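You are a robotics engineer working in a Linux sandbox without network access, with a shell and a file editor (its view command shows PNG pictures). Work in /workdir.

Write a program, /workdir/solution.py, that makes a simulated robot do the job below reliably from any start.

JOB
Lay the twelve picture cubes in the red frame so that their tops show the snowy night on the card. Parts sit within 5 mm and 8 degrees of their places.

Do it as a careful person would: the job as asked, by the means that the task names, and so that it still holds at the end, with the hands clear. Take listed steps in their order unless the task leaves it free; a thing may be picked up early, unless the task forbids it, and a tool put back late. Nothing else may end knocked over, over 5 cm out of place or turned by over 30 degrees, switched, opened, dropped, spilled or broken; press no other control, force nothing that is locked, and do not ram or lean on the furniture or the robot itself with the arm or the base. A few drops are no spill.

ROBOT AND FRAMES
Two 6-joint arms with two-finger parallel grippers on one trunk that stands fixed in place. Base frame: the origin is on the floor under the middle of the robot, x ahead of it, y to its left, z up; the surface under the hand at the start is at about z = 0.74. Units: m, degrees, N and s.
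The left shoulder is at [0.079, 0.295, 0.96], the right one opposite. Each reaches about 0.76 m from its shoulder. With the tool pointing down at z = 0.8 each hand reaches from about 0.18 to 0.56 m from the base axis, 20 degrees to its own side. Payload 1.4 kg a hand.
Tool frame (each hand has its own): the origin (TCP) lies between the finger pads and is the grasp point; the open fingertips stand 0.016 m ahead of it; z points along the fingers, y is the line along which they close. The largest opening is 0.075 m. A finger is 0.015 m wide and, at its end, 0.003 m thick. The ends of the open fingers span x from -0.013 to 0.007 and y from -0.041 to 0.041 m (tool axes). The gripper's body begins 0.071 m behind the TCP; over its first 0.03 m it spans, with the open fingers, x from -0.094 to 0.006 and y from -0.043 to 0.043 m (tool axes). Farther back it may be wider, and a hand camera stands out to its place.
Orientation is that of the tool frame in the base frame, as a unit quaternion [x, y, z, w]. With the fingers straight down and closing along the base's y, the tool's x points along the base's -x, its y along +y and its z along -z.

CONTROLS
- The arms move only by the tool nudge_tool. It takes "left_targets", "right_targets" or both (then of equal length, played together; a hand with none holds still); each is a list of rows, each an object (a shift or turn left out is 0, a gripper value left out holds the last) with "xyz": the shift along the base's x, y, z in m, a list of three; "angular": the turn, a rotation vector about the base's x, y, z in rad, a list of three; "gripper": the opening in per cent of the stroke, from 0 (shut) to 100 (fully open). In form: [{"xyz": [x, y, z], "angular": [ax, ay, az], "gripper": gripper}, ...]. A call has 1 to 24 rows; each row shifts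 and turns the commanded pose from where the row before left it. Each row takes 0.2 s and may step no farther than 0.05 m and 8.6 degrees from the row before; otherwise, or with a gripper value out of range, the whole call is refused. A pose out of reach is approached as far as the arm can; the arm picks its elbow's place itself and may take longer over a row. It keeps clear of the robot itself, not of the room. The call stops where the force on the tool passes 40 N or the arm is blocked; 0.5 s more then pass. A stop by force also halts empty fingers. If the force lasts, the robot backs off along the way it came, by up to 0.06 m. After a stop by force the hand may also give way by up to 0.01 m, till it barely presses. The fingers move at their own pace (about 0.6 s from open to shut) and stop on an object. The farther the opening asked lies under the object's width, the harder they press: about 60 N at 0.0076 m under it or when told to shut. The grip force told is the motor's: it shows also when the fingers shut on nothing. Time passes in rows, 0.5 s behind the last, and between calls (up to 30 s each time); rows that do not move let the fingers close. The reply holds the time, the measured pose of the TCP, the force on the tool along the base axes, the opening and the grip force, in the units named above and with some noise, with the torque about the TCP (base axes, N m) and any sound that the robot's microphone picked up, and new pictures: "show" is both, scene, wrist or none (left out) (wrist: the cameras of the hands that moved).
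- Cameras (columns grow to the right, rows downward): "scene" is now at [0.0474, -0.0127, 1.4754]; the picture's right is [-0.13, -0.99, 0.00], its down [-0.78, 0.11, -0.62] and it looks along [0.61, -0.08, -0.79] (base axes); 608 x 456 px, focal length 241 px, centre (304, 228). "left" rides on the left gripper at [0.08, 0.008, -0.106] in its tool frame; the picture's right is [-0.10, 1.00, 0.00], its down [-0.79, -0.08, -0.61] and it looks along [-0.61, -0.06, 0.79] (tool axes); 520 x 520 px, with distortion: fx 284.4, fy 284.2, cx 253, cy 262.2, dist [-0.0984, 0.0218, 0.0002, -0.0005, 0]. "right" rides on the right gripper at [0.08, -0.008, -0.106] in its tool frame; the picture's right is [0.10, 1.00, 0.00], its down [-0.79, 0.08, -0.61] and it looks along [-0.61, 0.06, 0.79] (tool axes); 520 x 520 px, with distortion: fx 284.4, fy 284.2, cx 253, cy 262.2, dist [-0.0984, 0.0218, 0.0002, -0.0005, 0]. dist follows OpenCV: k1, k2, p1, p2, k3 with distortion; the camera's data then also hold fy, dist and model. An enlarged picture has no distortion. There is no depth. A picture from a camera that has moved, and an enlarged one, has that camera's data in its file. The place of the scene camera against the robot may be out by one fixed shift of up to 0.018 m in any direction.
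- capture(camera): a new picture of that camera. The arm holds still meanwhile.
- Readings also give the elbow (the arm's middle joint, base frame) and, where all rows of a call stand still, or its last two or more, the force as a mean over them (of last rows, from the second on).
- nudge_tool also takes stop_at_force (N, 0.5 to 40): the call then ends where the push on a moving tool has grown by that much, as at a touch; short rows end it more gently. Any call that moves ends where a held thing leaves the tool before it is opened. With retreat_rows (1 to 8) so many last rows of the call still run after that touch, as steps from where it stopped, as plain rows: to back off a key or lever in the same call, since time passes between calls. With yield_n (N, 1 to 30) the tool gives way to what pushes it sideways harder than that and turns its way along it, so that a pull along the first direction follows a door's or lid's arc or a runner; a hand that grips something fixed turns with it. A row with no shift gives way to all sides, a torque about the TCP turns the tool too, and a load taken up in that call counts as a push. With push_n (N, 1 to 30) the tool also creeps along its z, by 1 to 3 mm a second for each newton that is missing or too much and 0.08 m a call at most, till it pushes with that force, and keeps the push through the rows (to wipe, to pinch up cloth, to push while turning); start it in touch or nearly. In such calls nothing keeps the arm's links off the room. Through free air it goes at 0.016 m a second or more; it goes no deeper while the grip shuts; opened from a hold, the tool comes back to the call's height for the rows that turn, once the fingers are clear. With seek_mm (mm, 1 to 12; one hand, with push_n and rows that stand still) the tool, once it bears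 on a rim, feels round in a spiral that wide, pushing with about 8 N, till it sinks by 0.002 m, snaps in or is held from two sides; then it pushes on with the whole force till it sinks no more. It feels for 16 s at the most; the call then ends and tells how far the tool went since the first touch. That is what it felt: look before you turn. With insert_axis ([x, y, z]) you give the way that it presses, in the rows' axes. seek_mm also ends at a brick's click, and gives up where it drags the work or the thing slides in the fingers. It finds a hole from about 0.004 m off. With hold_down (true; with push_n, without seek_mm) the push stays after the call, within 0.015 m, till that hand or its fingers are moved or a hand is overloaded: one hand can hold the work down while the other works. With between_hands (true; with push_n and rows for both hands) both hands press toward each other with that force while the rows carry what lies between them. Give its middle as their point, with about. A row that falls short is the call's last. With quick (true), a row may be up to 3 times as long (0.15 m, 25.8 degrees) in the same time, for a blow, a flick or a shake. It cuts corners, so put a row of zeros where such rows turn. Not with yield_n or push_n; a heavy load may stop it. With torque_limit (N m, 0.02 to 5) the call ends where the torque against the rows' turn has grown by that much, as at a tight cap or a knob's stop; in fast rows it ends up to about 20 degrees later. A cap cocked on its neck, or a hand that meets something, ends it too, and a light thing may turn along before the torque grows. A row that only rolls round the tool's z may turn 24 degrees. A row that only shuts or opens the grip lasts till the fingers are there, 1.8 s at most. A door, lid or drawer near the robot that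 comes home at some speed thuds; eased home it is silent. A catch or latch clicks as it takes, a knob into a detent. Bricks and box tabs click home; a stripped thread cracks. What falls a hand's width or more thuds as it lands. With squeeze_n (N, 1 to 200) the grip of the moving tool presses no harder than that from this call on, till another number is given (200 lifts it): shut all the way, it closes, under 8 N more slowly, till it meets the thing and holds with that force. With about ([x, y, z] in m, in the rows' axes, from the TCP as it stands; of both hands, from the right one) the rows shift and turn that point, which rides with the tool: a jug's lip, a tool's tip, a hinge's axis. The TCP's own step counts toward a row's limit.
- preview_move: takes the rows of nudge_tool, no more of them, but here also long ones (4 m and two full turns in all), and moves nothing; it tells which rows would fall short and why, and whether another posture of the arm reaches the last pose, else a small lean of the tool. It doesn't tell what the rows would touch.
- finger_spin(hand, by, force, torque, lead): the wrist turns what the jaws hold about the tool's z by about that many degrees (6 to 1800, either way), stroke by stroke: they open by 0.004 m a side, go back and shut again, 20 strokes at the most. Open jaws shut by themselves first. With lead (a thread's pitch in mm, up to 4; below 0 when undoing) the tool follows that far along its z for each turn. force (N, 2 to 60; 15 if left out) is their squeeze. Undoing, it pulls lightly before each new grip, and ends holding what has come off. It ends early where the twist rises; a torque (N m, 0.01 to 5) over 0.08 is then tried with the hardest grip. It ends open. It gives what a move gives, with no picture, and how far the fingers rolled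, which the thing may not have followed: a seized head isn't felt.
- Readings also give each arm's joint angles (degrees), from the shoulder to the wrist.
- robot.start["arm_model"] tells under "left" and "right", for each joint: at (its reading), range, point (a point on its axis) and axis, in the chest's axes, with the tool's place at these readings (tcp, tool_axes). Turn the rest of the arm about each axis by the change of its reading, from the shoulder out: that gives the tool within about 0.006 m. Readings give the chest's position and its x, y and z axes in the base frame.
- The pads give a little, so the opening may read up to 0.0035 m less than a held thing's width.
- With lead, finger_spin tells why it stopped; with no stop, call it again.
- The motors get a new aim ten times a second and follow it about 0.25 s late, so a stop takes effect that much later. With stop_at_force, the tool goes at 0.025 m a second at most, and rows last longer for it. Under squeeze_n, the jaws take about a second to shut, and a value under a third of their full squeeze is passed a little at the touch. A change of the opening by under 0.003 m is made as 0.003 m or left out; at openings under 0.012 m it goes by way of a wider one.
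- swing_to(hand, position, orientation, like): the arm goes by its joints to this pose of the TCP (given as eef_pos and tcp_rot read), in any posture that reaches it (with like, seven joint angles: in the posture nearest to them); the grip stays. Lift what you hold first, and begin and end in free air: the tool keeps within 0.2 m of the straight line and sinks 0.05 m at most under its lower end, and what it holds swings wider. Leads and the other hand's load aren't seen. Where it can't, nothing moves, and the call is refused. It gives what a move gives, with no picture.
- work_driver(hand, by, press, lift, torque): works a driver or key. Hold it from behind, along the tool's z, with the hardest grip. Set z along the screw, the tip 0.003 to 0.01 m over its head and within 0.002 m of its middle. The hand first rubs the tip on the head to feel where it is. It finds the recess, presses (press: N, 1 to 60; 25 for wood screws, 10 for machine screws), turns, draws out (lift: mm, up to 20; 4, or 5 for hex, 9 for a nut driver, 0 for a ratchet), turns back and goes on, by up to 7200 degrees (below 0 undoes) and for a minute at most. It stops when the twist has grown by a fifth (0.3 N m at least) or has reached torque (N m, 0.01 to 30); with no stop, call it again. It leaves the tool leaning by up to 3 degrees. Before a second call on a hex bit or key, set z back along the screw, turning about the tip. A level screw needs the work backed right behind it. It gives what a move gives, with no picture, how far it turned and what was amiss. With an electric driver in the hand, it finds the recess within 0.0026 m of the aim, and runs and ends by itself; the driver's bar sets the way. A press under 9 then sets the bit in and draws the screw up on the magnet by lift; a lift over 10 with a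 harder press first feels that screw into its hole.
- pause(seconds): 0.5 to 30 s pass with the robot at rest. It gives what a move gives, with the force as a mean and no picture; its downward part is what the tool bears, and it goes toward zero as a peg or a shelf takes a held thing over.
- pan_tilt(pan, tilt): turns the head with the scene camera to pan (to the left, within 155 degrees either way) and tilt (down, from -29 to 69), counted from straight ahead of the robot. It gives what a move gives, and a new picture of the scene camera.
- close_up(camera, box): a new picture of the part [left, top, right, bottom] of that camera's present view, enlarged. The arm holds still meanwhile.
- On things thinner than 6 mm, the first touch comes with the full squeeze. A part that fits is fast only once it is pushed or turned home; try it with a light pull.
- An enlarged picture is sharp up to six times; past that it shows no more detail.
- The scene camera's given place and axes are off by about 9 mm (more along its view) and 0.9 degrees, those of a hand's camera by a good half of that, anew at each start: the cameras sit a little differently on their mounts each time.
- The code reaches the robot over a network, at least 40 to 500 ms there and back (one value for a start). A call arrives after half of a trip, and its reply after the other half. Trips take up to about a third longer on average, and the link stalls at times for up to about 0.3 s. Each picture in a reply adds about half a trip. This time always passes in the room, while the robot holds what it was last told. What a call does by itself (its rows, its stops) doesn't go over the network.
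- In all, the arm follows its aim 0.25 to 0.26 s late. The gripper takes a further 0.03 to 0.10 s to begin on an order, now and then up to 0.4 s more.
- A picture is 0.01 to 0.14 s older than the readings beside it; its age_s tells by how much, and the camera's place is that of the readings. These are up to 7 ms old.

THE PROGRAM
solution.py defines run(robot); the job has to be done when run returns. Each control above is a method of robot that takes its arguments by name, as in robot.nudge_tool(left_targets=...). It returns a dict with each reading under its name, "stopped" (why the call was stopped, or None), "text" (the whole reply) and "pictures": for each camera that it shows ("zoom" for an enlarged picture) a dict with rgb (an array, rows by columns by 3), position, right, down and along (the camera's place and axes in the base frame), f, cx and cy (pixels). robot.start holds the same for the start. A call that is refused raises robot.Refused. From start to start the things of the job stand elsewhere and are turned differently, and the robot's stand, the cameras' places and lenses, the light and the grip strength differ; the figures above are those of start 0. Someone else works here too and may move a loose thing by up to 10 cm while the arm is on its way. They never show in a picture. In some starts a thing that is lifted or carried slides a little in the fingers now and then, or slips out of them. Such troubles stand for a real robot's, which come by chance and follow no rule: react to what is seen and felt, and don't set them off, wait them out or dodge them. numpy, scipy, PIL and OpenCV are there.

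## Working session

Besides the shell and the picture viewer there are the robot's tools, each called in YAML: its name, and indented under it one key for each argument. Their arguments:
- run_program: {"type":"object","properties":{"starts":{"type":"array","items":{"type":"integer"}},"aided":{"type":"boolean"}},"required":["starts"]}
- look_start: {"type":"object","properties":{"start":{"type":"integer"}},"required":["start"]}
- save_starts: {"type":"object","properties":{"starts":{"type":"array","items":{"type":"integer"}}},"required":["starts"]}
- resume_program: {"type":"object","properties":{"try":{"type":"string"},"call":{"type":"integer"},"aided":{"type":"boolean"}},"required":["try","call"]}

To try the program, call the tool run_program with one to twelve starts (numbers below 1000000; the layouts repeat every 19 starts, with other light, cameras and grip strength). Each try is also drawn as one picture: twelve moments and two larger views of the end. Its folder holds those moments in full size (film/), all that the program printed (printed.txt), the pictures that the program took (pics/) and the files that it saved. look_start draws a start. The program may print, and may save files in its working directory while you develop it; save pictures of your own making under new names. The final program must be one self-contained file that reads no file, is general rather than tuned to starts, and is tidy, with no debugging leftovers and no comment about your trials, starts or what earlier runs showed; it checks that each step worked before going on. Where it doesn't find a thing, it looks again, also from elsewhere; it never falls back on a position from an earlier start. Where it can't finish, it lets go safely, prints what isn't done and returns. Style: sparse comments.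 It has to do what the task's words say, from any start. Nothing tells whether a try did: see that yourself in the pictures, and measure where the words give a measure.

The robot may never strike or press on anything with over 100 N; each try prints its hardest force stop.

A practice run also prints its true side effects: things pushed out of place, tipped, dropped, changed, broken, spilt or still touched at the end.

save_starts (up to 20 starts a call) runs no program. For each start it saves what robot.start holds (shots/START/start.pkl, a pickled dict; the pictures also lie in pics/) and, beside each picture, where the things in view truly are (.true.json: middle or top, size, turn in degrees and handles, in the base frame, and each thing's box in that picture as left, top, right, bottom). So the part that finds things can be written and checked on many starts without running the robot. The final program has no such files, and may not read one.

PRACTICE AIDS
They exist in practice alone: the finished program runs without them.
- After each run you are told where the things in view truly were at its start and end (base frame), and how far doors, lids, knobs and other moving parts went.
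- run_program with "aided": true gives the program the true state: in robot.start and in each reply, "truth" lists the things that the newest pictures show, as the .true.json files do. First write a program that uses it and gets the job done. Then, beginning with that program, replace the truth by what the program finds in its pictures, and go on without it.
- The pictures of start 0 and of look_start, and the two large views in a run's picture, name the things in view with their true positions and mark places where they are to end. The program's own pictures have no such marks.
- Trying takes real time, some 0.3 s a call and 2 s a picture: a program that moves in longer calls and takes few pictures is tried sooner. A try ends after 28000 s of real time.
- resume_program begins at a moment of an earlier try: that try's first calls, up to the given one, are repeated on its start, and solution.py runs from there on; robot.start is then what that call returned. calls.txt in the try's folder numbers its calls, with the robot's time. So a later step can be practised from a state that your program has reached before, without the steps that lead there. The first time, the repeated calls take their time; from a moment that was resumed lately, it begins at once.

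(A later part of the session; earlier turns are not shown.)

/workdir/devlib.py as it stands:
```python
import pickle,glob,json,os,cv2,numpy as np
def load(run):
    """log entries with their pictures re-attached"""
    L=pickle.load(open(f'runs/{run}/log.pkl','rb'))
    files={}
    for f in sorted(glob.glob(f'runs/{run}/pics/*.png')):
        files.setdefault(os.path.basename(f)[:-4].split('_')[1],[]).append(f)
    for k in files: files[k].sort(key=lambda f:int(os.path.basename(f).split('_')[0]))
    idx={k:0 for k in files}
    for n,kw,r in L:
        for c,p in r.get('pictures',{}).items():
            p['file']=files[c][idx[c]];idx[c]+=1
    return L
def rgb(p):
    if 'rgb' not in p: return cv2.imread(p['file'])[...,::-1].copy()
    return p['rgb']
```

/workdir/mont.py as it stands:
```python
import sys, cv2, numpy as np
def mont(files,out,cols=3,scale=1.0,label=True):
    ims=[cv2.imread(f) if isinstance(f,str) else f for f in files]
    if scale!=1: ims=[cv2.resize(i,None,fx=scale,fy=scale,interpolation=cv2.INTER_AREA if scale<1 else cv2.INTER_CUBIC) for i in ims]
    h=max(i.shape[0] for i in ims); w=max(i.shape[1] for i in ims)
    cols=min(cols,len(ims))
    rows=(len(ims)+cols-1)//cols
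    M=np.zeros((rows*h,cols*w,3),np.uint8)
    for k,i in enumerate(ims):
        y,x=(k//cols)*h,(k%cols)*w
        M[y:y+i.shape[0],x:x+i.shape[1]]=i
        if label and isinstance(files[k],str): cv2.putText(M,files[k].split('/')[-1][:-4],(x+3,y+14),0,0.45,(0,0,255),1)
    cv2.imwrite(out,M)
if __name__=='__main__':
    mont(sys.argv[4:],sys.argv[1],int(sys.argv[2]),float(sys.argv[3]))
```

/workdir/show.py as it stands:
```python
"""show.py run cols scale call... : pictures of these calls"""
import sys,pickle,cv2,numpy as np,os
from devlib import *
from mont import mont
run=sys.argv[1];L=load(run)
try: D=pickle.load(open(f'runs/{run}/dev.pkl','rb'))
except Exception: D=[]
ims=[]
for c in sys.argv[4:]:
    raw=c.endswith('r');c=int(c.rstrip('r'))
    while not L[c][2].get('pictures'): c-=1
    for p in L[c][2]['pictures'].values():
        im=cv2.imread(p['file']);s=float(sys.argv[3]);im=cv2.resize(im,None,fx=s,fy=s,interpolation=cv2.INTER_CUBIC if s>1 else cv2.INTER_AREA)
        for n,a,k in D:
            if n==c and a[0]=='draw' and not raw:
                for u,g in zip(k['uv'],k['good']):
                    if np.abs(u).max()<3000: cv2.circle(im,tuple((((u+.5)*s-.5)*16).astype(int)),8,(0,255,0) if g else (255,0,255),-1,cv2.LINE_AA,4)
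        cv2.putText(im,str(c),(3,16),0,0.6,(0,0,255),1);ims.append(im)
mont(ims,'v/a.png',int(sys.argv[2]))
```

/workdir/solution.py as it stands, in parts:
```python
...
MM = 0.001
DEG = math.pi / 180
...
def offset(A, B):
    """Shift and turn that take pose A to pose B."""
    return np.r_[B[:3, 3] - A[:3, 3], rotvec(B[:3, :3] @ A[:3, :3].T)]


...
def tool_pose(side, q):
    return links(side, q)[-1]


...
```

run_program:
  starts: [2,5,28,10,13,17]
  aided: true

```text
start 2: the program ran to its end; ended at 1179 s after 451 calls; force stops 0; side effects: none; picture: runs/008_start2/film.png
truly, at the start (base frame, m): red cube frame middle [0.473, -0.14, 0.752], turned -90.0 degrees; picture cube middle [0.418, 0.019, 0.76], turned 96.0 degrees; picture cube middle [0.3, -0.365, 0.76], turned -122.0 degrees; picture cube middle [0.595, -0.071, 0.76], turned -38.0 degrees; picture cube middle [0.455, 0.214, 0.76], turned -139.0 degrees; picture cube middle [0.501, -0.449, 0.76], turned 169.0 degrees; picture cube middle [0.541, 0.084, 0.76], turned 2.0 degrees; picture cube middle [0.577, -0.441, 0.76], turned -100.0 degrees; picture cube middle [0.428, -0.298, 0.76], turned -125.0 degrees; picture cube middle [0.458, 0.143, 0.76], turned -124.0 degrees; picture cube middle [0.488, 0.02, 0.76], turned 176.0 degrees; picture cube middle [0.312, -0.219, 0.76], turned 76.0 degrees; picture cube middle [0.426, -0.526, 0.76], turned 80.0 degrees
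truly, at the end (base frame, m): red cube frame middle [0.473, -0.14, 0.752], turned -90.0 degrees; picture cube middle [0.514, -0.081, 0.769], turned -90.0 degrees; picture cube middle [0.514, -0.121, 0.769], turned -90.0 degrees; picture cube middle [0.515, -0.161, 0.769], turned -90.0 degrees; picture cube middle [0.515, -0.201, 0.769], turned -90.0 degrees; picture cube middle [0.474, -0.081, 0.769], turned -90.0 degrees; picture cube middle [0.474, -0.122, 0.769], turned -90.0 degrees; picture cube middle [0.474, -0.162, 0.769], turned -90.0 degrees; picture cube middle [0.475, -0.202, 0.769], turned -90.0 degrees; picture cube middle [0.434, -0.081, 0.769], turned -90.0 degrees; picture cube middle [0.434, -0.122, 0.769], turned -90.0 degrees; picture cube middle [0.434, -0.162, 0.769], turned -90.0 degrees; picture cube middle [0.434, -0.202, 0.769], turned -90.0 degrees
seated 12 of 12
troubles: [(65, 'the right arm was stopped: stopped in row 5 (right hand): th'), (336, 'the right arm was stopped: stopped in row 5 (right hand): th')] cpu 37

start 5: the program ran to its end; ended at 928 s after 332 calls; force stops 0; side effects: none; picture: runs/008_start5/film.png
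truly, at the start (base frame, m): red cube frame middle [0.352, 0.107, 0.752], turned -87.0 degrees; picture cube middle [0.463, 0.428, 0.76], turned 87.0 degrees; picture cube middle [0.357, -0.351, 0.76], turned -116.0 degrees; picture cube middle [0.43, 0.337, 0.76], turned -8.0 degrees; picture cube middle [0.564, 0.074, 0.76], turned -159.0 degrees; picture cube middle [0.556, -0.154, 0.76], turned 38.0 degrees; picture cube middle [0.522, 0.235, 0.76], turned -126.0 degrees; picture cube middle [0.476, -0.392, 0.76], turned -171.0 degrees; picture cube middle [0.426, -0.122, 0.76], turned -65.0 degrees; picture cube middle [0.505, 0.157, 0.76], turned -84.0 degrees; picture cube middle [0.476, -0.224, 0.76], turned 165.0 degrees; picture cube middle [0.64, -0.292, 0.76], turned -2.0 degrees
truly, at the end (base frame, m): red cube frame middle [0.352, 0.107, 0.752], turned -87.0 degrees; picture cube middle [0.39, 0.171, 0.769], turned -87.0 degrees; picture cube middle [0.392, 0.13, 0.769], turned -87.0 degrees; picture cube middle [0.394, 0.09, 0.769], turned -87.0 degrees; picture cube middle [0.396, 0.05, 0.769], turned -87.0 degrees; picture cube middle [0.35, 0.169, 0.769], turned -87.0 degrees; picture cube middle [0.352, 0.129, 0.769], turned -87.0 degrees; picture cube middle [0.354, 0.089, 0.769], turned -87.0 degrees; picture cube middle [0.356, 0.049, 0.769], turned -87.0 degrees; picture cube middle [0.31, 0.167, 0.769], turned -87.0 degrees; picture cube middle [0.312, 0.127, 0.769], turned -87.0 degrees; picture cube middle [0.314, 0.087, 0.769], turned -87.0 degrees; picture cube middle [0.316, 0.046, 0.769], turned -87.0 degrees
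seated 12 of 12
troubles: [(64, 'a cube is not where it was')] cpu 24

start 28: the program ran to its end; ended at 910 s after 299 calls; force stops 0; side effects: none; picture: runs/008_start28/film.png
truly, at the start (base frame, m): red cube frame middle [0.405, -0.026, 0.752], turned 172.0 degrees; picture cube middle [0.64, -0.043, 0.76], turned -32.0 degrees; picture cube middle [0.555, -0.356, 0.76], turned -117.0 degrees; picture cube middle [0.616, 0.354, 0.76], turned 157.0 degrees; picture cube middle [0.511, 0.383, 0.76], turned 31.0 degrees; picture cube middle [0.309, -0.154, 0.76], turned 169.0 degrees; picture cube middle [0.354, 0.402, 0.76], turned -13.0 degrees; picture cube middle [0.57, -0.231, 0.76], turned -119.0 degrees; picture cube middle [0.481, -0.213, 0.76], turned -58.0 degrees; picture cube middle [0.492, 0.165, 0.76], turned -115.0 degrees; picture cube middle [0.272, 0.187, 0.76], turned 169.0 degrees; picture cube middle [0.611, 0.128, 0.76], turned 175.0 degrees; picture cube middle [0.619, 0.054, 0.76], turned 49.0 degrees
truly, at the end (base frame, m): red cube frame middle [0.405, -0.026, 0.752], turned 172.0 degrees; picture cube middle [0.461, -0.073, 0.769], turned 172.0 degrees; picture cube middle [0.421, -0.068, 0.769], turned 172.0 degrees; picture cube middle [0.382, -0.062, 0.769], turned 172.0 degrees; picture cube middle [0.342, -0.057, 0.769], turned 172.0 degrees; picture cube middle [0.466, -0.033, 0.769], turned 172.0 degrees; picture cube middle [0.427, -0.028, 0.769], turned 172.0 degrees; picture cube middle [0.387, -0.022, 0.769], turned 172.0 degrees; picture cube middle [0.347, -0.017, 0.769], turned 172.0 degrees; picture cube middle [0.472, 0.006, 0.769], turned 172.0 degrees; picture cube middle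 [0.432, 0.012, 0.769], turned 172.0 degrees; picture cube middle [0.393, 0.017, 0.769], turned 172.0 degrees; picture cube middle [0.352, 0.023, 0.769], turned 172.0 degrees
seated 12 of 12
troubles: [] cpu 22

start 10: the program ran to its end; ended at 949 s after 316 calls; force stops 0; side effects: none; picture: runs/008_start10/film.png
truly, at the start (base frame, m): red cube frame middle [0.494, -0.129, 0.752], turned -102.0 degrees; picture cube middle [0.319, -0.148, 0.76], turned -94.0 degrees; picture cube middle [0.335, -0.405, 0.76], turned -98.0 degrees; picture cube middle [0.658, 0.295, 0.76], turned -57.0 degrees; picture cube middle [0.262, -0.083, 0.76], turned 13.0 degrees; picture cube middle [0.35, -0.27, 0.76], turned -121.0 degrees; picture cube middle [0.374, 0.356, 0.76], turned 139.0 degrees; picture cube middle [0.538, -0.308, 0.76], turned -4.0 degrees; picture cube middle [0.454, -0.372, 0.76], turned -72.0 degrees; picture cube middle [0.485, 0.167, 0.76], turned -101.0 degrees; picture cube middle [0.371, 0.25, 0.76], turned -157.0 degrees; picture cube middle [0.589, -0.414, 0.76], turned 82.0 degrees; picture cube middle [0.331, -0.491, 0.76], turned -63.0 degrees
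truly, at the end (base frame, m): red cube frame middle [0.494, -0.129, 0.752], turned -102.0 degrees; picture cube middle [0.547, -0.08, 0.769], turned -102.0 degrees; picture cube middle [0.539, -0.119, 0.769], turned -102.0 degrees; picture cube middle [0.53, -0.159, 0.769], turned -102.0 degrees; picture cube middle [0.522, -0.198, 0.769], turned -102.0 degrees; picture cube middle [0.508, -0.071, 0.769], turned -102.0 degrees; picture cube middle [0.5, -0.111, 0.769], turned -102.0 degrees; picture cube middle [0.491, -0.15, 0.769], turned -102.0 degrees; picture cube middle [0.483, -0.19, 0.769], turned -102.0 degrees; picture cube middle [0.468, -0.063, 0.769], turned -102.0 degrees; picture cube middle [0.46, -0.103, 0.769], turned -102.0 degrees; picture cube middle [0.451, -0.142, 0.769], turned -102.0 degrees; picture cube middle [0.443, -0.181, 0.769], turned -102.0 degrees
seated 12 of 12
troubles: [(168, 'a cube is not where it was')] cpu 29

start 13: the program ran to its end; ended at 1075 s after 395 calls; force stops 0; side effects: none; picture: runs/008_start13/film.png
truly, at the start (base frame, m): red cube frame middle [0.473, -0.09, 0.752], turned -90.0 degrees; picture cube middle [0.326, -0.174, 0.76], turned -18.0 degrees; picture cube middle [0.317, -0.356, 0.76], turned -88.0 degrees; picture cube middle [0.207, 0.135, 0.76], turned 38.0 degrees; picture cube middle [0.589, -0.068, 0.76], turned 166.0 degrees; picture cube middle [0.479, -0.457, 0.76], turned -161.0 degrees; picture cube middle [0.606, 0.155, 0.76], turned -43.0 degrees; picture cube middle [0.483, -0.239, 0.76], turned -165.0 degrees; picture cube middle [0.338, -0.285, 0.76], turned -120.0 degrees; picture cube middle [0.36, 0.136, 0.76], turned -130.0 degrees;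 picture cube middle [0.323, -0.067, 0.76], turned 73.0 degrees; picture cube middle [0.408, -0.418, 0.76], turned 141.0 degrees; picture cube middle [0.596, -0.176, 0.76], turned -87.0 degrees
truly, at the end (base frame, m): red cube frame middle [0.474, -0.09, 0.752], turned -90.0 degrees; picture cube middle [0.515, -0.031, 0.769], turned -90.0 degrees; picture cube middle [0.515, -0.072, 0.769], turned -90.0 degrees; picture cube middle [0.515, -0.112, 0.769], turned -90.0 degrees; picture cube middle [0.515, -0.152, 0.769], turned -90.0 degrees; picture cube middle [0.475, -0.031, 0.769], turned -90.0 degrees; picture cube middle [0.475, -0.072, 0.769], turned -90.0 degrees; picture cube middle [0.474, -0.112, 0.769], turned -90.0 degrees; picture cube middle [0.475, -0.152, 0.769], turned -90.0 degrees; picture cube middle [0.435, -0.032, 0.769], turned -90.0 degrees; picture cube middle [0.435, -0.072, 0.769], turned -90.0 degrees; picture cube middle [0.434, -0.112, 0.769], turned -90.0 degrees; picture cube middle [0.434, -0.152, 0.769], turned -90.0 degrees
seated 12 of 12
troubles: [] cpu 31

start 17: the program ran to its end; ended at 486 s after 190 calls; force stops 0; side effects: picture cube is still touched; picture: runs/008_start17/film.png
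truly, at the start (base frame, m): red cube frame middle [0.542, -0.118, 0.752], turned 94.0 degrees; picture cube middle [0.469, 0.1, 0.76], turned 120.0 degrees; picture cube middle [0.421, -0.407, 0.76], turned -76.0 degrees; picture cube middle [0.546, 0.076, 0.76], turned -150.0 degrees; picture cube middle [0.639, 0.157, 0.76], turned 111.0 degrees; picture cube middle [0.408, -0.145, 0.76], turned 86.0 degrees; picture cube middle [0.399, -0.062, 0.76], turned 95.0 degrees; picture cube middle [0.652, -0.443, 0.76], turned 80.0 degrees; picture cube middle [0.5, -0.29, 0.76], turned -58.0 degrees; picture cube middle [0.502, 0.198, 0.76], turned -63.0 degrees; picture cube middle [0.636, 0.338, 0.76], turned -86.0 degrees; picture cube middle [0.752, -0.28, 0.76], turned -122.0 degrees; picture cube middle [0.288, -0.18, 0.76], turned -40.0 degrees
truly, at the end (base frame, m): red cube frame middle [0.542, -0.118, 0.752], turned 94.0 degrees; picture cube middle [0.506, -0.182, 0.769], turned 94.0 degrees; picture cube middle [0.505, -0.142, 0.769], turned 93.0 degrees; picture cube middle [0.546, 0.076, 0.76], turned -150.0 degrees; picture cube middle [0.639, 0.157, 0.76], turned 111.0 degrees; picture cube middle [0.547, -0.18, 0.769], turned 94.0 degrees; picture cube middle [0.545, -0.139, 0.769], turned 94.0 degrees; picture cube middle [0.652, -0.443, 0.76], turned 80.0 degrees; picture cube middle [0.429, -0.223, 0.76], turned -58.0 degrees; picture cube middle [0.587, -0.177, 0.769], turned 94.0 degrees; picture cube middle [0.585, -0.136, 0.769], turned 94.0 degrees; picture cube middle [0.754, -0.281, 0.76], turned -97.0 degrees; picture cube middle [0.288, -0.18, 0.76], turned -40.0 degrees; picture card middle [0.791, -0.06, 0.855], turned -102.0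 degrees
seated 6 of 12
troubles: [(123, 'the right arm was stopped: stopped in row 5 (right hand): th'), (190, "out of the right arm's reach"), (190, "out of the right arm's reach"), (190, "out of the right arm's reach"), (190, "out of the right arm's reach"), (190, "out of the right arm's reach"), (190, "out of the right arm's reach"), (190, "out of the right arm's reach"), (190, "out of the right arm's reach"), (190, "out of the right arm's reach")] cpu 16
```

View /workdir/runs/008_start2/film.png

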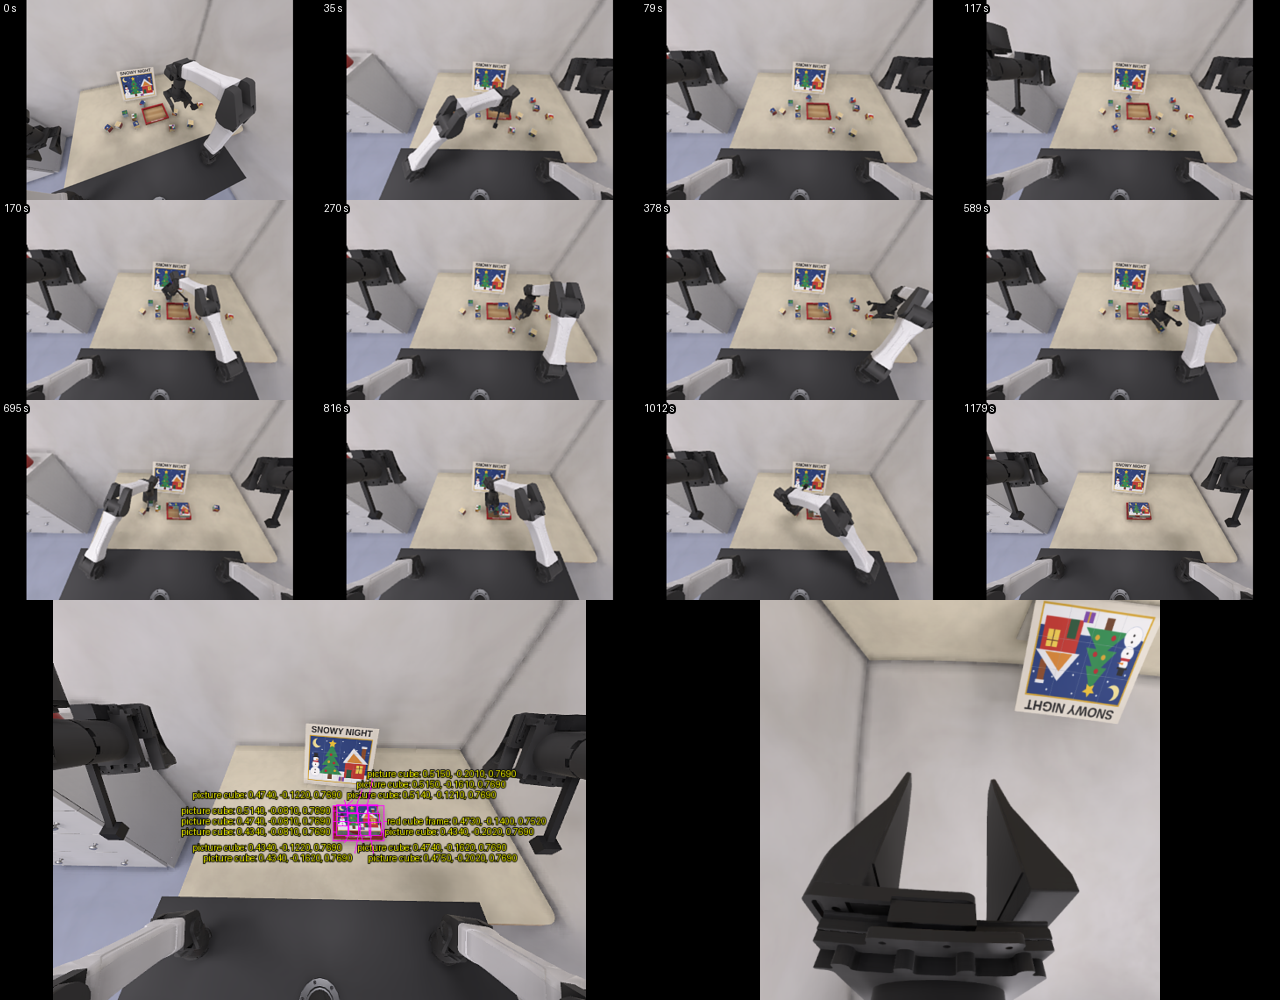

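```bash
cd /workdir; awk '$1>=55 && $1<=90' runs/008_start2/dev.txt | cut -c1-260; echo; awk '$1>=328 && $1<=356' runs/008_start2/dev.txt | cut -c1-260; echo;  awk '$1>=116 && $1<=142 || $1>=175' runs/008_start17/dev.txt | cut -c1-260 | uniq; python3 - <<'E'
from devlib import *
L=load('008_start2')
for k in (65,336): print(L[k][2]['stopped'],L[k][2]['right_opening'],len(L[k][1]['right_targets']))
E
```

```text
55 hold 3 0.83 0.87 0.0387 [-0.0012 -0.      0.0239] [-0.1 -0.   0.4  0.1  0.4  0. ]
55 frame 0.87 [-0.7  0.2  0.3  0.  -0.   0.1]
55   at [3.9 6.1] 26.5 [-0.5485  0.0648  0.075 ]
55   go [3. 3.] 10.5
56 hold 3 0.86 0.86 0.0387 [-0.0014 -0.0001  0.0238] [-0.2 -0.  -0.1  0.1 -0.5  0.1]
56 frame 0.85 [ 0.6 -0.3 -0.1  0.  -0.1 -0. ]
56   at [2.9 3.6] 11.6 [-0.2234 -0.6567 -0.0549]
56   go [-0.3 -0.3] 10.5
57 hold 3 0.82 0.86 0.0387 [-0.0014 -0.0001  0.0239] [-0.  -0.   0.1  0.1  0.1  0.1]
57 frame 0.91 [ 0.3 -0.6 -0.1 -0.  -0.  -0. ]
57   at [0.8 0.1] 11.5 [-0.1981  0.231  -0.0199]
59 frame 0.78 [0.1 0.2 0.5 0.1 0.  0.1]
59 PLACED 3 0.97 0.98 [ 1.2  0.2  0.  -0.3 -0.5  0.3]
59 STEP 2 right 1.88 [ 0.6 -0.1  0.8] 30 None
61 sight 2 0.84 0.92 0.7 [ 0.5  2.1  1.2  0.2 -0.3 -0.4]
62 sight 2 0.86 0.88 0.55 [-1.1  0.5 -0.3  0.3 -0.2 -0.3]
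62 miss [ -1.8   0.3 -24.5   0.4   0.1  -0.2]
63 sight 2 0.81 0.76 0.42 [ 0.1  0.5  0.3  0.1 -0.2  0.4]
63 miss [-0.1  0.5 -0.7 -0.  -0.3  0.3]
65 TROUBLE the right arm was stopped: stopped in row 5 (right hand): the held thing left the tool; the commanded pose is now the measured one
81 frame 0.83 [-1.5  0.1 -0.   0.   0.   0.2]
81   in 3 0.97 0.98 [ 1.6 -0.8  0.   0.  -0.   0.4]
81 cubes [(0, [0.41, 0.023]), (11, [0.42, -0.525]), (9, [0.48, 0.025]), (10, [0.304, -0.217]), (5, [0.533, 0.09]), (4, [0.495, -0.446]), (1, [0.293, -0.363]), (6, [0.57, -0.438]), (7, [0.421, -0.295]), (2, [0.602, -0.113]), (8, [0.45, 0.148])]
81 survey seated [3] 12
81 STEP 2 right 3.06 [ 0.6 -0.1  0.8] 50 [ 0.3 -0.1  0.8]
83 sight 2 0.89 0.85 0.84 [ 1.5  1.6  1.3  0.4 -0.5  0.7]
84 sight 2 0.93 0.86 0.92 [-0.8  1.3  0.6  0.2 -0.1 -0. ]
84 miss [  0.2   2.1 -37.8   0.3  -0.6  -0.2]
85 sight 2 0.53 0.0 0.99 [-0.8 -1.   0.2 -0.  -0.   0.1]
85 miss [-1.4 -0.7 -0.1 -0.1  0.   0.2]
87 hold 2 1.0 0.92 0.0391 [-0.0021  0.0001  0.01  ] [-0.   0.1 -0.1  0.  -0.3  0.2]
89 hold 2 0.94 0.83 0.0391 [-0.0021  0.0001  0.0094] [ 0.1  0.  -0.6  0.2 -0.6 -0.2]

329 sight 8 0.93 0.93 1.0 [ 0.1 -2.5  0.7  0.   0.  -1.1]
329 STEP 8 right 0.0 [ 0.4 -0.   0.8] 0 None
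332 sight 8 0.91 0.89 0.92 [ 2.6 -1.5  0.7 -0.2  0.2  0.5]
333 sight 8 0.94 0.89 0.86 [ 0.1 -0.4 -0.1  0.2  0.   0.1]
333 miss [ -0.9  -0.5 -24.7  -0.    0.4  -0. ]
334 sight 8 0.95 0.83 0.81 [-0.8  0.4  0.2  0.1  0.1  0.2]
334 miss [-0.4 -1.   0.2 -0.1  0.1  0.1]
336 TROUBLE the right arm was stopped: stopped in row 5 (right hand): the held thing left the tool; the commanded pose is now the measured one
352 frame 0.93 [ 1.1 -0.7  0.1 -0.1  0.  -0.2]
352   in 0 0.97 0.99 [ 2.  -0.1  0.   0.2 -0.   0.2]
352   in 1 0.98 0.98 [ 1.9 -0.8 -0.   0.  -0.  -0.1]
352   in 2 0.96 0.93 [ 1.7 -1.1 -0.   0.  -0.   0.1]
352   in 3 0.97 0.96 [ 1.5 -1.3  0.  -0.  -0.   0.1]
352   in 4 0.98 0.94 [ 1.7 -0.5  0.   0.2  0.   0.1]
352   in 5 0.99 0.95 [ 1.7 -0.9  0.  -0.   0.  -0.1]
352   in 6 0.99 0.89 [ 1.3 -1.2 -0.   0.   0.  -0.1]
352   in 7 0.99 0.91 [ 1.2 -1.6 -0.  -0.   0.1  0. ]
352   in 9 0.98 0.95 [ 1.2 -0.5  0.  -0.  -0.1 -0.1]
352   in 10 0.98 0.97 [ 0.6 -0.8 -0.   0.1 -0.  -0.1]
352   in 11 0.99 0.93 [ 0.8 -1.2 -0.  -0.  -0.   0.2]
352 cubes [(None, [0.395, 0.037])]
352 survey seated [0, 1, 2, 3, 4, 5, 6, 7, 9, 10, 11] 12
352 STEP None right 2.68 [0.4 0.  0.8] 35 [0.4 0.  0.8]
354 sight None 1.0 0.0 1.0 [-3.2 -2.5 -1.5  0.  -0.  -0.1]
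354 study None 0.0 [1000.    0.    0.    0.    0.    0.]
355 sight None 0.94 0.0 1.0 [-0.7  0.1 -0.9 -0.  -0.   0.6]
355 miss [ -3.8   0.  -41.   -0.3   0.3   0.8]
356 sight None 0.95 0.0 1.0 [-0.2 -0.4  2.5 -0.   0.   0.1]
356 miss [-0.9  1.2  1.9  0.1 -0.1  0. ]

 [ 1.1 -0.4 -0.4 -1.   0.3 -0.3 -0.7  1.   0.8  0.5 -0.3  0.1 -0.5 -0.4 -0.2  0.6 -0.2  0.2  0.1  0.4  0.5  0.5 -0.5  0.2 -0.6 -0.1 -0.3  0.1 -0.1  0.4 -0.3 -0.2 -0.2  0.2 -0.3  0.1 -0.4 -0.2  0.3  0.2 -0.2  0.1 -0.3  0.5  0.3  0.4  0.5  0.3  1.7 -0.4 -0.7 -0.
116 hold 9 0.86 0.75 0.0389 [0.006  0.0001 0.0263] [ 0.2 -0.1 -0.4 -0.  -0.1 -0.1]
116 frame 0.94 [-0.4  0.5 -0.2  0.1  0.   0.1]
116   at [0.6021 0.2541] 20.9 [-0.027  -0.1196  0.1832]
118 frame 0.93 [ 0.6  0.4  0.4 -0.  -0.1 -0. ]
118 PLACED 9 0.96 1.0 [ 0.7  0.3 -0.1 -0.4 -0.4  0.7]
118 STEP 5 right 0.23 [ 0.4 -0.1  0.8] 20 None
119 sight 5 1.0 0.98 0.8 [-1.4  0.9  0.5 -0.1  0.1  0. ]
120 sight 5 1.0 0.96 0.68 [ 0.2 -0.8  0.5  0.1 -0.2 -0.1]
120 miss [ -1.6  -1.9 -21.3   0.1  -0.1   0. ]
121 sight 5 0.96 0.9 0.59 [-0.3  0.2 -0.3  0.1 -0.1  0.2]
121 miss [-0.8  0.   0.8  0.1 -0.2  0. ]
123 TROUBLE the right arm was stopped: stopped in row 5 (right hand): the held thing left the tool; the commanded pose is now the measured one
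139 frame 0.9 [-0.3 -0.8 -0.  -0.1 -0.   0.2]
139   in 0 0.98 0.91 [ 1.3 -1.3  0.  -0.1 -0.   0.1]
139   in 4 0.98 0.95 [ 1.4 -1.4  0.  -0.1  0.   0.3]
139   in 8 0.94 0.88 [ 1.6 -1.2  0.  -0.1 -0.   0.3]
139   in 9 0.97 0.97 [ 1.2 -0.5  0.  -0.   0.   0.7]
139 cubes [(11, [0.282, -0.178]), (5, [0.376, -0.042]), (2, [0.544, 0.077]), (3, [0.639, 0.157]), (10, [0.746, -0.285]), (6, [0.645, -0.447]), (7, [0.495, -0.291]), (1, [0.413, -0.409])]
139 survey seated [0, 4, 8, 9] 12
139 STEP 5 right 0.23 [ 0.4 -0.   0.8] 20 None
141 sight 5 1.0 0.98 0.79 [-1.1  0.2  0.9  0.   0.1  0. ]
142 sight 5 0.97 0.95 0.67 [ 0.5 -1.1 -0.1  0.2 -0.  -0.3]
142 miss [ -0.2  -1.3 -22.4   0.2  -0.2  -0.5]
175 hold 1 0.99 0.93 0.0389 [-0.003  -0.0002  0.0256] [ 0.5 -0.2 -0.9  0.4 -0.2 -0.1]
175 frame 0.89 [-0.3  0.2  0.3  0.4 -0.1  0.1]
175   at [3.2 5.4] 69.6 [ 0.6606  0.3431 -0.0905]
175   go [5.7 5.8] 54.0
176 hold 1 0.99 0.93 0.0389 [-0.0029 -0.0003  0.0255] [ 0.  -0.1 -0.1  0.2 -0.1  0.1]
176 frame 0.87 [-0.  -0.1 -0.1  0.   0.1 -0.1]
176   at [5.1 5.2] 54.2 [-0.1046  0.1243 -0.1282]
176   go [5.7 5.8] 29.0
177 hold 1 0.96 0.94 0.0389 [-0.0029 -0.0003  0.0253] [ 0.  -0.  -0.2 -0.  -0.1  0.1]
177 frame 0.89 [-0.2 -0.9 -0.   0.   0.   0. ]
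177   at [5.6 6.7] 27.0 [0.203  0.2038 0.0504]
177   go [4.2 0.6] 28.0
178 hold 1 0.98 0.94 0.0389 [-0.0028 -0.0004  0.0251] [ 0.1 -0.1 -0.2  0.1 -0.   0. ]
178 frame 0.88 [-0.4  1.  -0.2 -0.1  0.1  0.1]
178   at [3.2 1.9] 27.0 [ 0.3302 -0.0171 -0.2656]
178   go [4.2 0.6] 21.0
179 hold 1 0.96 0.94 0.0389 [-0.0028 -0.0004  0.0251] [ 0.  -0.  -0.   0.1 -0.  -0. ]
179 frame 0.89 [ 0.5 -1.1  0.3 -0.  -0.2 -0.2]
179   at [5.7 1.4] 21.1 [ 0.2327 -0.1491  0.2253]
179   go [-0.3 -0.3] 21.0
180 hold 1 0.98 0.94 0.0389 [-0.0028 -0.0004  0.0251] [-0.  -0.  -0.   0.  -0.1  0. ]
180 frame 0.88 [-0.3  0.5  0.  -0.1  0.1  0.2]
180   at [0.3 1.7] 20.6 [ 0.2684 -0.2142  0.0369]
180   go [-0.3 -0.3] 21.0
181 hold 1 0.98 0.94 0.0389 [-0.0028 -0.0003  0.0251] [ 0.   0.1  0.  -0.4  0.  -0. ]
181 frame 0.88 [ 0.2 -0.6  0.1  0.1 -0.1 -0.1]
181   at [0.3431 0.6794] 19.7 [-0.1587 -0.1725  0.0758]
183 frame 0.91 [0.2 0.9 0.4 0.2 0.1 0.1]
183 PLACED 1 0.99 0.95 [ 0.3  0.6  0.4 -0.1  0.1 -0.4]
183 STEP 10 right 9.25 [ 0.7 -0.3  0.8] 50 [ 0.4 -0.   0.8]
185 sight 10 0.94 0.92 0.41 [ 4.7  0.5  2.3 -0.1 -0.5 -0.2]
186 sight 10 0.94 0.7 0.25 [-1.   1.  -0.1  0.4  0.8  0.1]
186 miss [ -2.2  -0.6 -42.5   0.1   0.7   0.1]
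187 sight 10 0.93 0.0 0.05 [ 1.1  0.2 -0.9  0.2  0.4 -0.4]
187 miss [ -4.7  -2.  -13.7   0.4   1.2  -0.7]
188 sight 10 0.94 0.0 0.01 [-0.5 -1.3  0.5  0.2 -0.   0.1]
188 miss [-1.7 -2.1 -4.3  0.3 -0.1  0.1]
189 sight 10 0.9 0.0 0.05 [ 0.7 -0.1 -0.2 -0.   0.2  0.2]
189 miss [ -3.    0.2 -11.3   0.    0.8   0.1]
190 TROUBLE out of the right arm's reach
stopped in row 5 (right hand): the held thing left the tool; the commanded pose is now the measured one 0.0319 5
stopped in row 5 (right hand): the held thing left the tool; the commanded pose is now the measured one 0.0319 5
```

```bash
cd /workdir && cat > t22.py <<'E'
import pickle,numpy as np,sys,glob
from devlib import load
np.set_printoptions(precision=1,suppress=True,linewidth=200)
D=pickle.load(open('runs/008_start17/dev.pkl','rb'));L=load('008_start17')
for n,a,k in D:
    if a[0]=='move' and n>=184: print(n,np.degrees(k['want']),np.degrees(k['read']-k['want']),np.degrees(k['sag']),L[n][2]['right_contact_force'],L[n][2]['text'][:100].replace('\n',' '))
for r in sorted(glob.glob('runs/008*')):
    D=pickle.load(open(r+'/dev.pkl','rb'))
    print(r,[(n,(a[6]/np.r_[[.001]*3,[np.pi/180]*3]).round(1).tolist()) for n,a,k in D if a[0]=='hold' and (np.abs(a[6][:3]).max()>0.002 or np.abs(a[6][3:]).max()>0.04)])
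    e=np.array([np.degrees(k['read']-k['want']) for n,a,k in D if a[0]=='move' and k['exact'] and not k['touching']]);print('   joint err',e.std(0).round(2).tolist(),np.abs(e).max(0))
E
python3 t22.py; python3 show.py 008_start17 3 0.8 185 187 189
```

```text
185 [  4.2  72.1  35.3  22.  100.9   8.5] [ 0.3  1.6 -4.   2.4  0.1  0.5] [ 0.3 -0.9  0.6 -0.2  0.1  0.7] [5.0, -0.6, -0.1] time: 471.5 left_eef_pos: [0.321, 0.338, 1.2067] left_tcp_rot: [-0.051, 0.877, 0.038, 0.477] left_co
186 [  4.3  75.7  34.9  18.3 101.3   8.6] [ 0.1  0.8 -2.4  1.8 -0.2  0.2] [ 0.1 -1.2  0.9 -0.4 -0.   0.5] [-0.3, -0.7, -0.4] time: 474.8 left_eef_pos: [0.321, 0.338, 1.2067] left_tcp_rot: [-0.051, 0.877, 0.038, 0.477] left_co
187 [  4.3  80.2  34.1  15.4 100.9   8.9] [ 0.2  0.9 -4.3  2.6 -0.  -0.2] [ 0.1 -1.6  1.2 -0.6  0.1  0.4] [5.2, 1.2, -0.6] time: 478.2 left_eef_pos: [0.321, 0.338, 1.2067] left_tcp_rot: [-0.051, 0.877, 0.038, 0.477] left_co
188 [  4.3  81.9  30.6  17.7 101.    9.3] [ 0.1  0.5 -2.1  1.7  0.2 -0. ] [ 0.  -1.9  1.5 -0.9  0.1  0.5] [0.7, 0.6, -0.9] time: 481.2 left_eef_pos: [0.321, 0.338, 1.2067] left_tcp_rot: [-0.051, 0.877, 0.038, 0.477] left_co
189 [  4.1  81.2  31.8  17.  100.7   9.3] [-0.   0.3 -2.7  1.9 -0.  -0.1] [-0.  -2.1  1.8 -1.1 -0.   0.5] [2.9, 1.2, 0.1] time: 484.0 left_eef_pos: [0.321, 0.338, 1.2067] left_tcp_rot: [-0.051, 0.877, 0.038, 0.477] left_co
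runs/008_start10 [(53, [2.7, 0.2, 4.1, -0.2, 2.1, 0.1]), (217, [2.1, -0.0, 6.2, 0.4, 4.3, -0.4]), (279, [1.3, 0.1, 2.6, -0.4, 0.4, 0.1])]
   joint err [0.12, 0.28, 0.4, 0.31, 0.2, 0.15] [0.4 0.9 1.2 0.9 1.  0.3]
runs/008_start13 [(85, [0.1, 0.0, -0.2, -0.1, -2.3, 0.1]), (142, [-0.3, -0.2, 4.4, 0.7, -0.2, -0.1]), (172, [1.0, 0.1, -2.3, -0.0, -0.2, 0.1]), (290, [2.1, 0.1, -3.1, 0.0, -0.0, 0.1])]
   joint err [0.15, 0.38, 0.53, 0.38, 0.19, 0.2] [0.7 1.5 1.6 1.3 1.  0.8]
runs/008_start17 [(164, [-0.8, 0.2, 3.2, 0.2, 0.3, -0.1])]
   joint err [0.13, 0.36, 0.91, 0.61, 0.17, 0.17] [0.4 1.6 4.3 2.6 0.7 0.5]
runs/008_start2 [(40, [-0.8, -0.0, 6.3, -0.2, -2.4, 0.5]), (54, [1.2, -0.0, -2.2, -0.2, -0.4, 0.1]), (125, [-0.3, -0.0, 1.0, -0.0, 2.6, 0.0]), (127, [1.6, 0.0, -3.1, -0.0, -1.4, 0.2]), (399, [-1.6, -0.6, 3.1, -0.0, -3.6, -0.1])]
   joint err [0.13, 0.23, 0.46, 0.54, 0.25, 0.19] [0.4 0.8 2.3 3.2 1.  0.8]
runs/008_start28 [(102, [-1.8, 0.1, 2.1, -0.2, -0.7, 0.1])]
   joint err [0.1, 0.3, 0.42, 0.31, 0.14, 0.13] [0.3 1.1 1.5 1.  0.5 0.4]
runs/008_start5 [(233, [0.3, 0.1, 0.9, 0.1, 2.5, -0.1])]
   joint err [0.14, 0.39, 0.7, 0.61, 0.24, 0.15] [0.6 1.3 2.7 2.  0.9 0.4]
```

View /workdir/v/a.png

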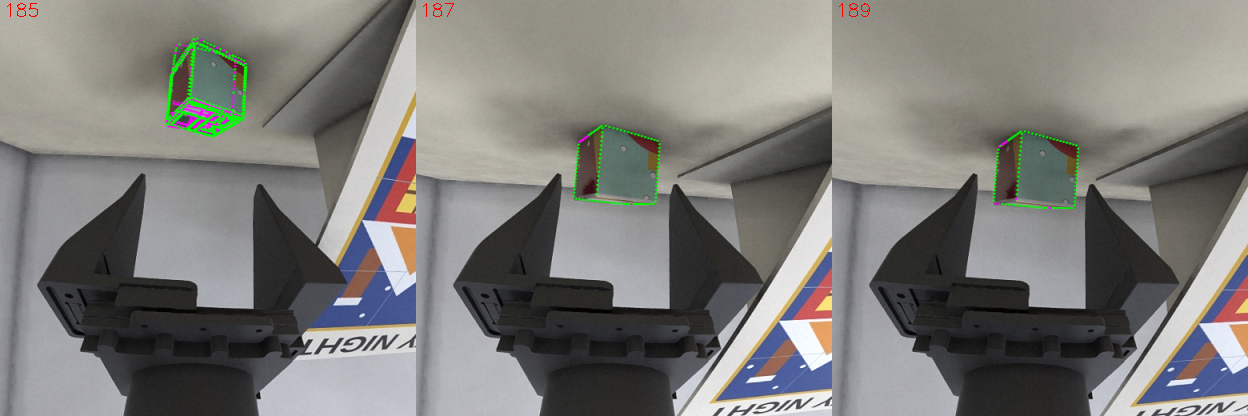

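```bash
cd /workdir && cat > t23.py <<'E'
import pickle,numpy as np,sys,glob
from devlib import load
from solution import *
np.set_printoptions(precision=1,suppress=True,linewidth=200)
D=pickle.load(open('runs/008_start17/dev.pkl','rb'));L=load('008_start17')
for n,a,k in D:
    if a[0]=='move' and n in(185,187,189):
        r=L[n][2];print(n,np.degrees(k['want']+k['sag']),np.degrees(k['read']),r['right_joint angles'],(offset(tool_pose(-1,k['want']+k['sag']),tool_pose(-1,k['read']))/np.r_[[MM]*3,[DEG]*3]))
print(L[187][2]['text'])
for run in sorted(glob.glob('runs/008*')):
    D=pickle.load(open(run+'/dev.pkl','rb'))
    R=np.array([np.r_[np.degrees(k['want']),np.degrees(k['read']-k['want']-k['sag']),a[1]=='left'] for n,a,k in D if a[0]=='move' and k['exact'] and not k['touching']])
    for side in (0,1):
        print(run,side,[(lo,R[m,7:10].mean(0).round(1).tolist()) for lo in (30,45,60,80,100,120) for m in [(R[:,12]==side)&(R[:,2]>=lo)&(R[:,2]<lo+(15 if lo<60 else 20))] if m.sum()])
E
python3 t23.py
```

```text
185 [  4.4  71.2  35.9  21.8 101.    9.2] [  4.4  73.7  31.3  24.3 101.1   9. ] [4.4, 73.6, 0.0, 31.5, 24.3, 101.0, 8.9] [ 2.2 -0.3 -3.2 -0.3  0.5  0.1]
187 [  4.4  78.7  35.2  14.8 101.    9.3] [  4.4  81.1  29.7  18.  100.9   8.6] [4.4, 81.2, 0.0, 29.6, 18.1, 100.8, 8.6] [ 3.4  0.7  1.5 -0.5  0.2  0.5]
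189 [  4.1  79.1  33.5  16.  100.7   9.8] [  4.1  81.5  29.1  18.9 100.7   9.2] [4.1, 81.3, 0.0, 29.5, 18.6, 100.7, 9.2] [ 0.3 -0.8 -4.2 -0.6  0.9  0.4]
time: 478.2
left_eef_pos: [0.321, 0.338, 1.2067]
left_tcp_rot: [-0.051, 0.877, 0.038, 0.477]
left_contact_force: [0.4, 0.2, 0.3]
left_ft_torque: [0.0, 0.0, -0.02]
left_opening: 0.0581
left_grip_force: 0.1
left_joint angles: [-8.3, -25.8, 0.0, 85.3, 63.4, 89.6, -1.5]
left_elbow: [-0.0341, 0.2859, 1.1981]
right_eef_pos: [0.7496, -0.2716, 0.786]
right_tcp_rot: [0.074, 0.896, -0.036, 0.437]
right_contact_force: [5.2, 1.2, -0.6]
right_ft_torque: [-0.01, 0.02, 0.05]
right_opening: 0.0751
right_grip_force: 0.1
right_joint angles: [4.4, 81.2, 0.0, 29.6, 18.1, 100.8, 8.6]
right_elbow: [0.3399, -0.278, 1.001]
right joints allow a turn about the tool's z of: [110.0, -130.0]
chest position: [0.0001, -0.0001, 0.96]
chest axes: [[1.0, 0.0, 0.0], [0.0, 1.0, 0.0], [0.0, 0.0, 1.0]]
head pan, tilt: [0.0, 54.1]
runs/008_start10 0 [(45, [0.5, -0.1, 0.2]), (60, [0.4, -0.5, 0.6]), (80, [0.3, -0.1, 0.4]), (100, [-0.1, 0.4, -0.1]), (120, [0.1, 0.0, 0.1])]
runs/008_start10 1 [(45, [0.3, 0.3, -0.0]), (60, [0.3, 0.2, -0.0]), (80, [0.3, 0.1, -0.1]), (100, [0.3, 0.2, -0.1]), (120, [0.2, 0.1, -0.0])]
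runs/008_start13 0 [(30, [-0.2, 0.8, -0.4]), (45, [0.3, -0.1, 0.1]), (60, [0.5, -0.4, 0.3]), (80, [0.1, 0.1, 0.1]), (100, [0.4, -0.4, 0.3]), (120, [-0.1, 0.2, -0.2])]
runs/008_start13 1 [(45, [-0.2, 0.5, 0.1]), (60, [-0.1, 0.4, 0.1]), (80, [0.0, 0.4, 0.1]), (100, [-0.2, 0.4, 0.1]), (120, [-0.2, 0.2, 0.5])]
runs/008_start17 0 [(30, [1.8, -3.2, 2.0]), (45, [0.4, 0.2, -0.1]), (60, [0.6, -0.2, 0.1]), (80, [0.5, -0.0, -0.1]), (100, [0.6, -0.2, -0.1])]
runs/008_start17 1 [(45, [0.0, 0.1, 0.1]), (60, [-0.2, 0.3, 0.1]), (80, [0.2, 0.3, -0.1]), (100, [-0.1, 0.1, 0.2]), (120, [0.3, 0.2, 0.1])]
runs/008_start2 0 [(30, [0.5, 0.2, -0.1]), (45, [0.5, -0.0, -0.1]), (60, [0.5, -0.0, -0.1]), (80, [0.5, -0.1, 0.1]), (100, [0.5, -0.1, 0.1]), (120, [0.6, -0.2, 0.0])]
runs/008_start2 1 [(45, [0.1, 0.1, 0.0]), (60, [0.6, -0.7, 0.3]), (80, [0.4, -0.2, 0.4]), (100, [1.0, -1.8, 2.4]), (120, [0.5, -1.0, 1.1])]
runs/008_start28 0 [(45, [0.3, 0.2, -0.0]), (60, [0.4, 0.1, 0.1]), (80, [0.4, -0.0, 0.0]), (100, [0.3, -0.2, 0.7]), (120, [0.2, 0.3, 0.0])]
runs/008_start28 1 [(30, [0.7, -0.2, 0.3]), (45, [-0.1, 0.7, -0.2]), (60, [0.3, 0.4, -0.1]), (80, [0.3, 0.3, -0.1]), (100, [0.4, 0.2, 0.2]), (120, [0.1, 0.1, 0.2])]
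runs/008_start5 0 [(45, [0.2, -0.1, 0.2]), (60, [0.2, 0.1, 0.2]), (80, [0.0, 0.1, 0.2]), (120, [-0.3, 0.2, 0.5])]
runs/008_start5 1 [(30, [-0.4, 2.3, -1.3]), (45, [-0.1, 1.0, -0.6]), (60, [0.1, 1.0, -0.7]), (80, [0.1, 1.1, -0.8]), (100, [0.0, 0.9, -0.8]), (120, [0.3, 0.7, -0.4])]
```

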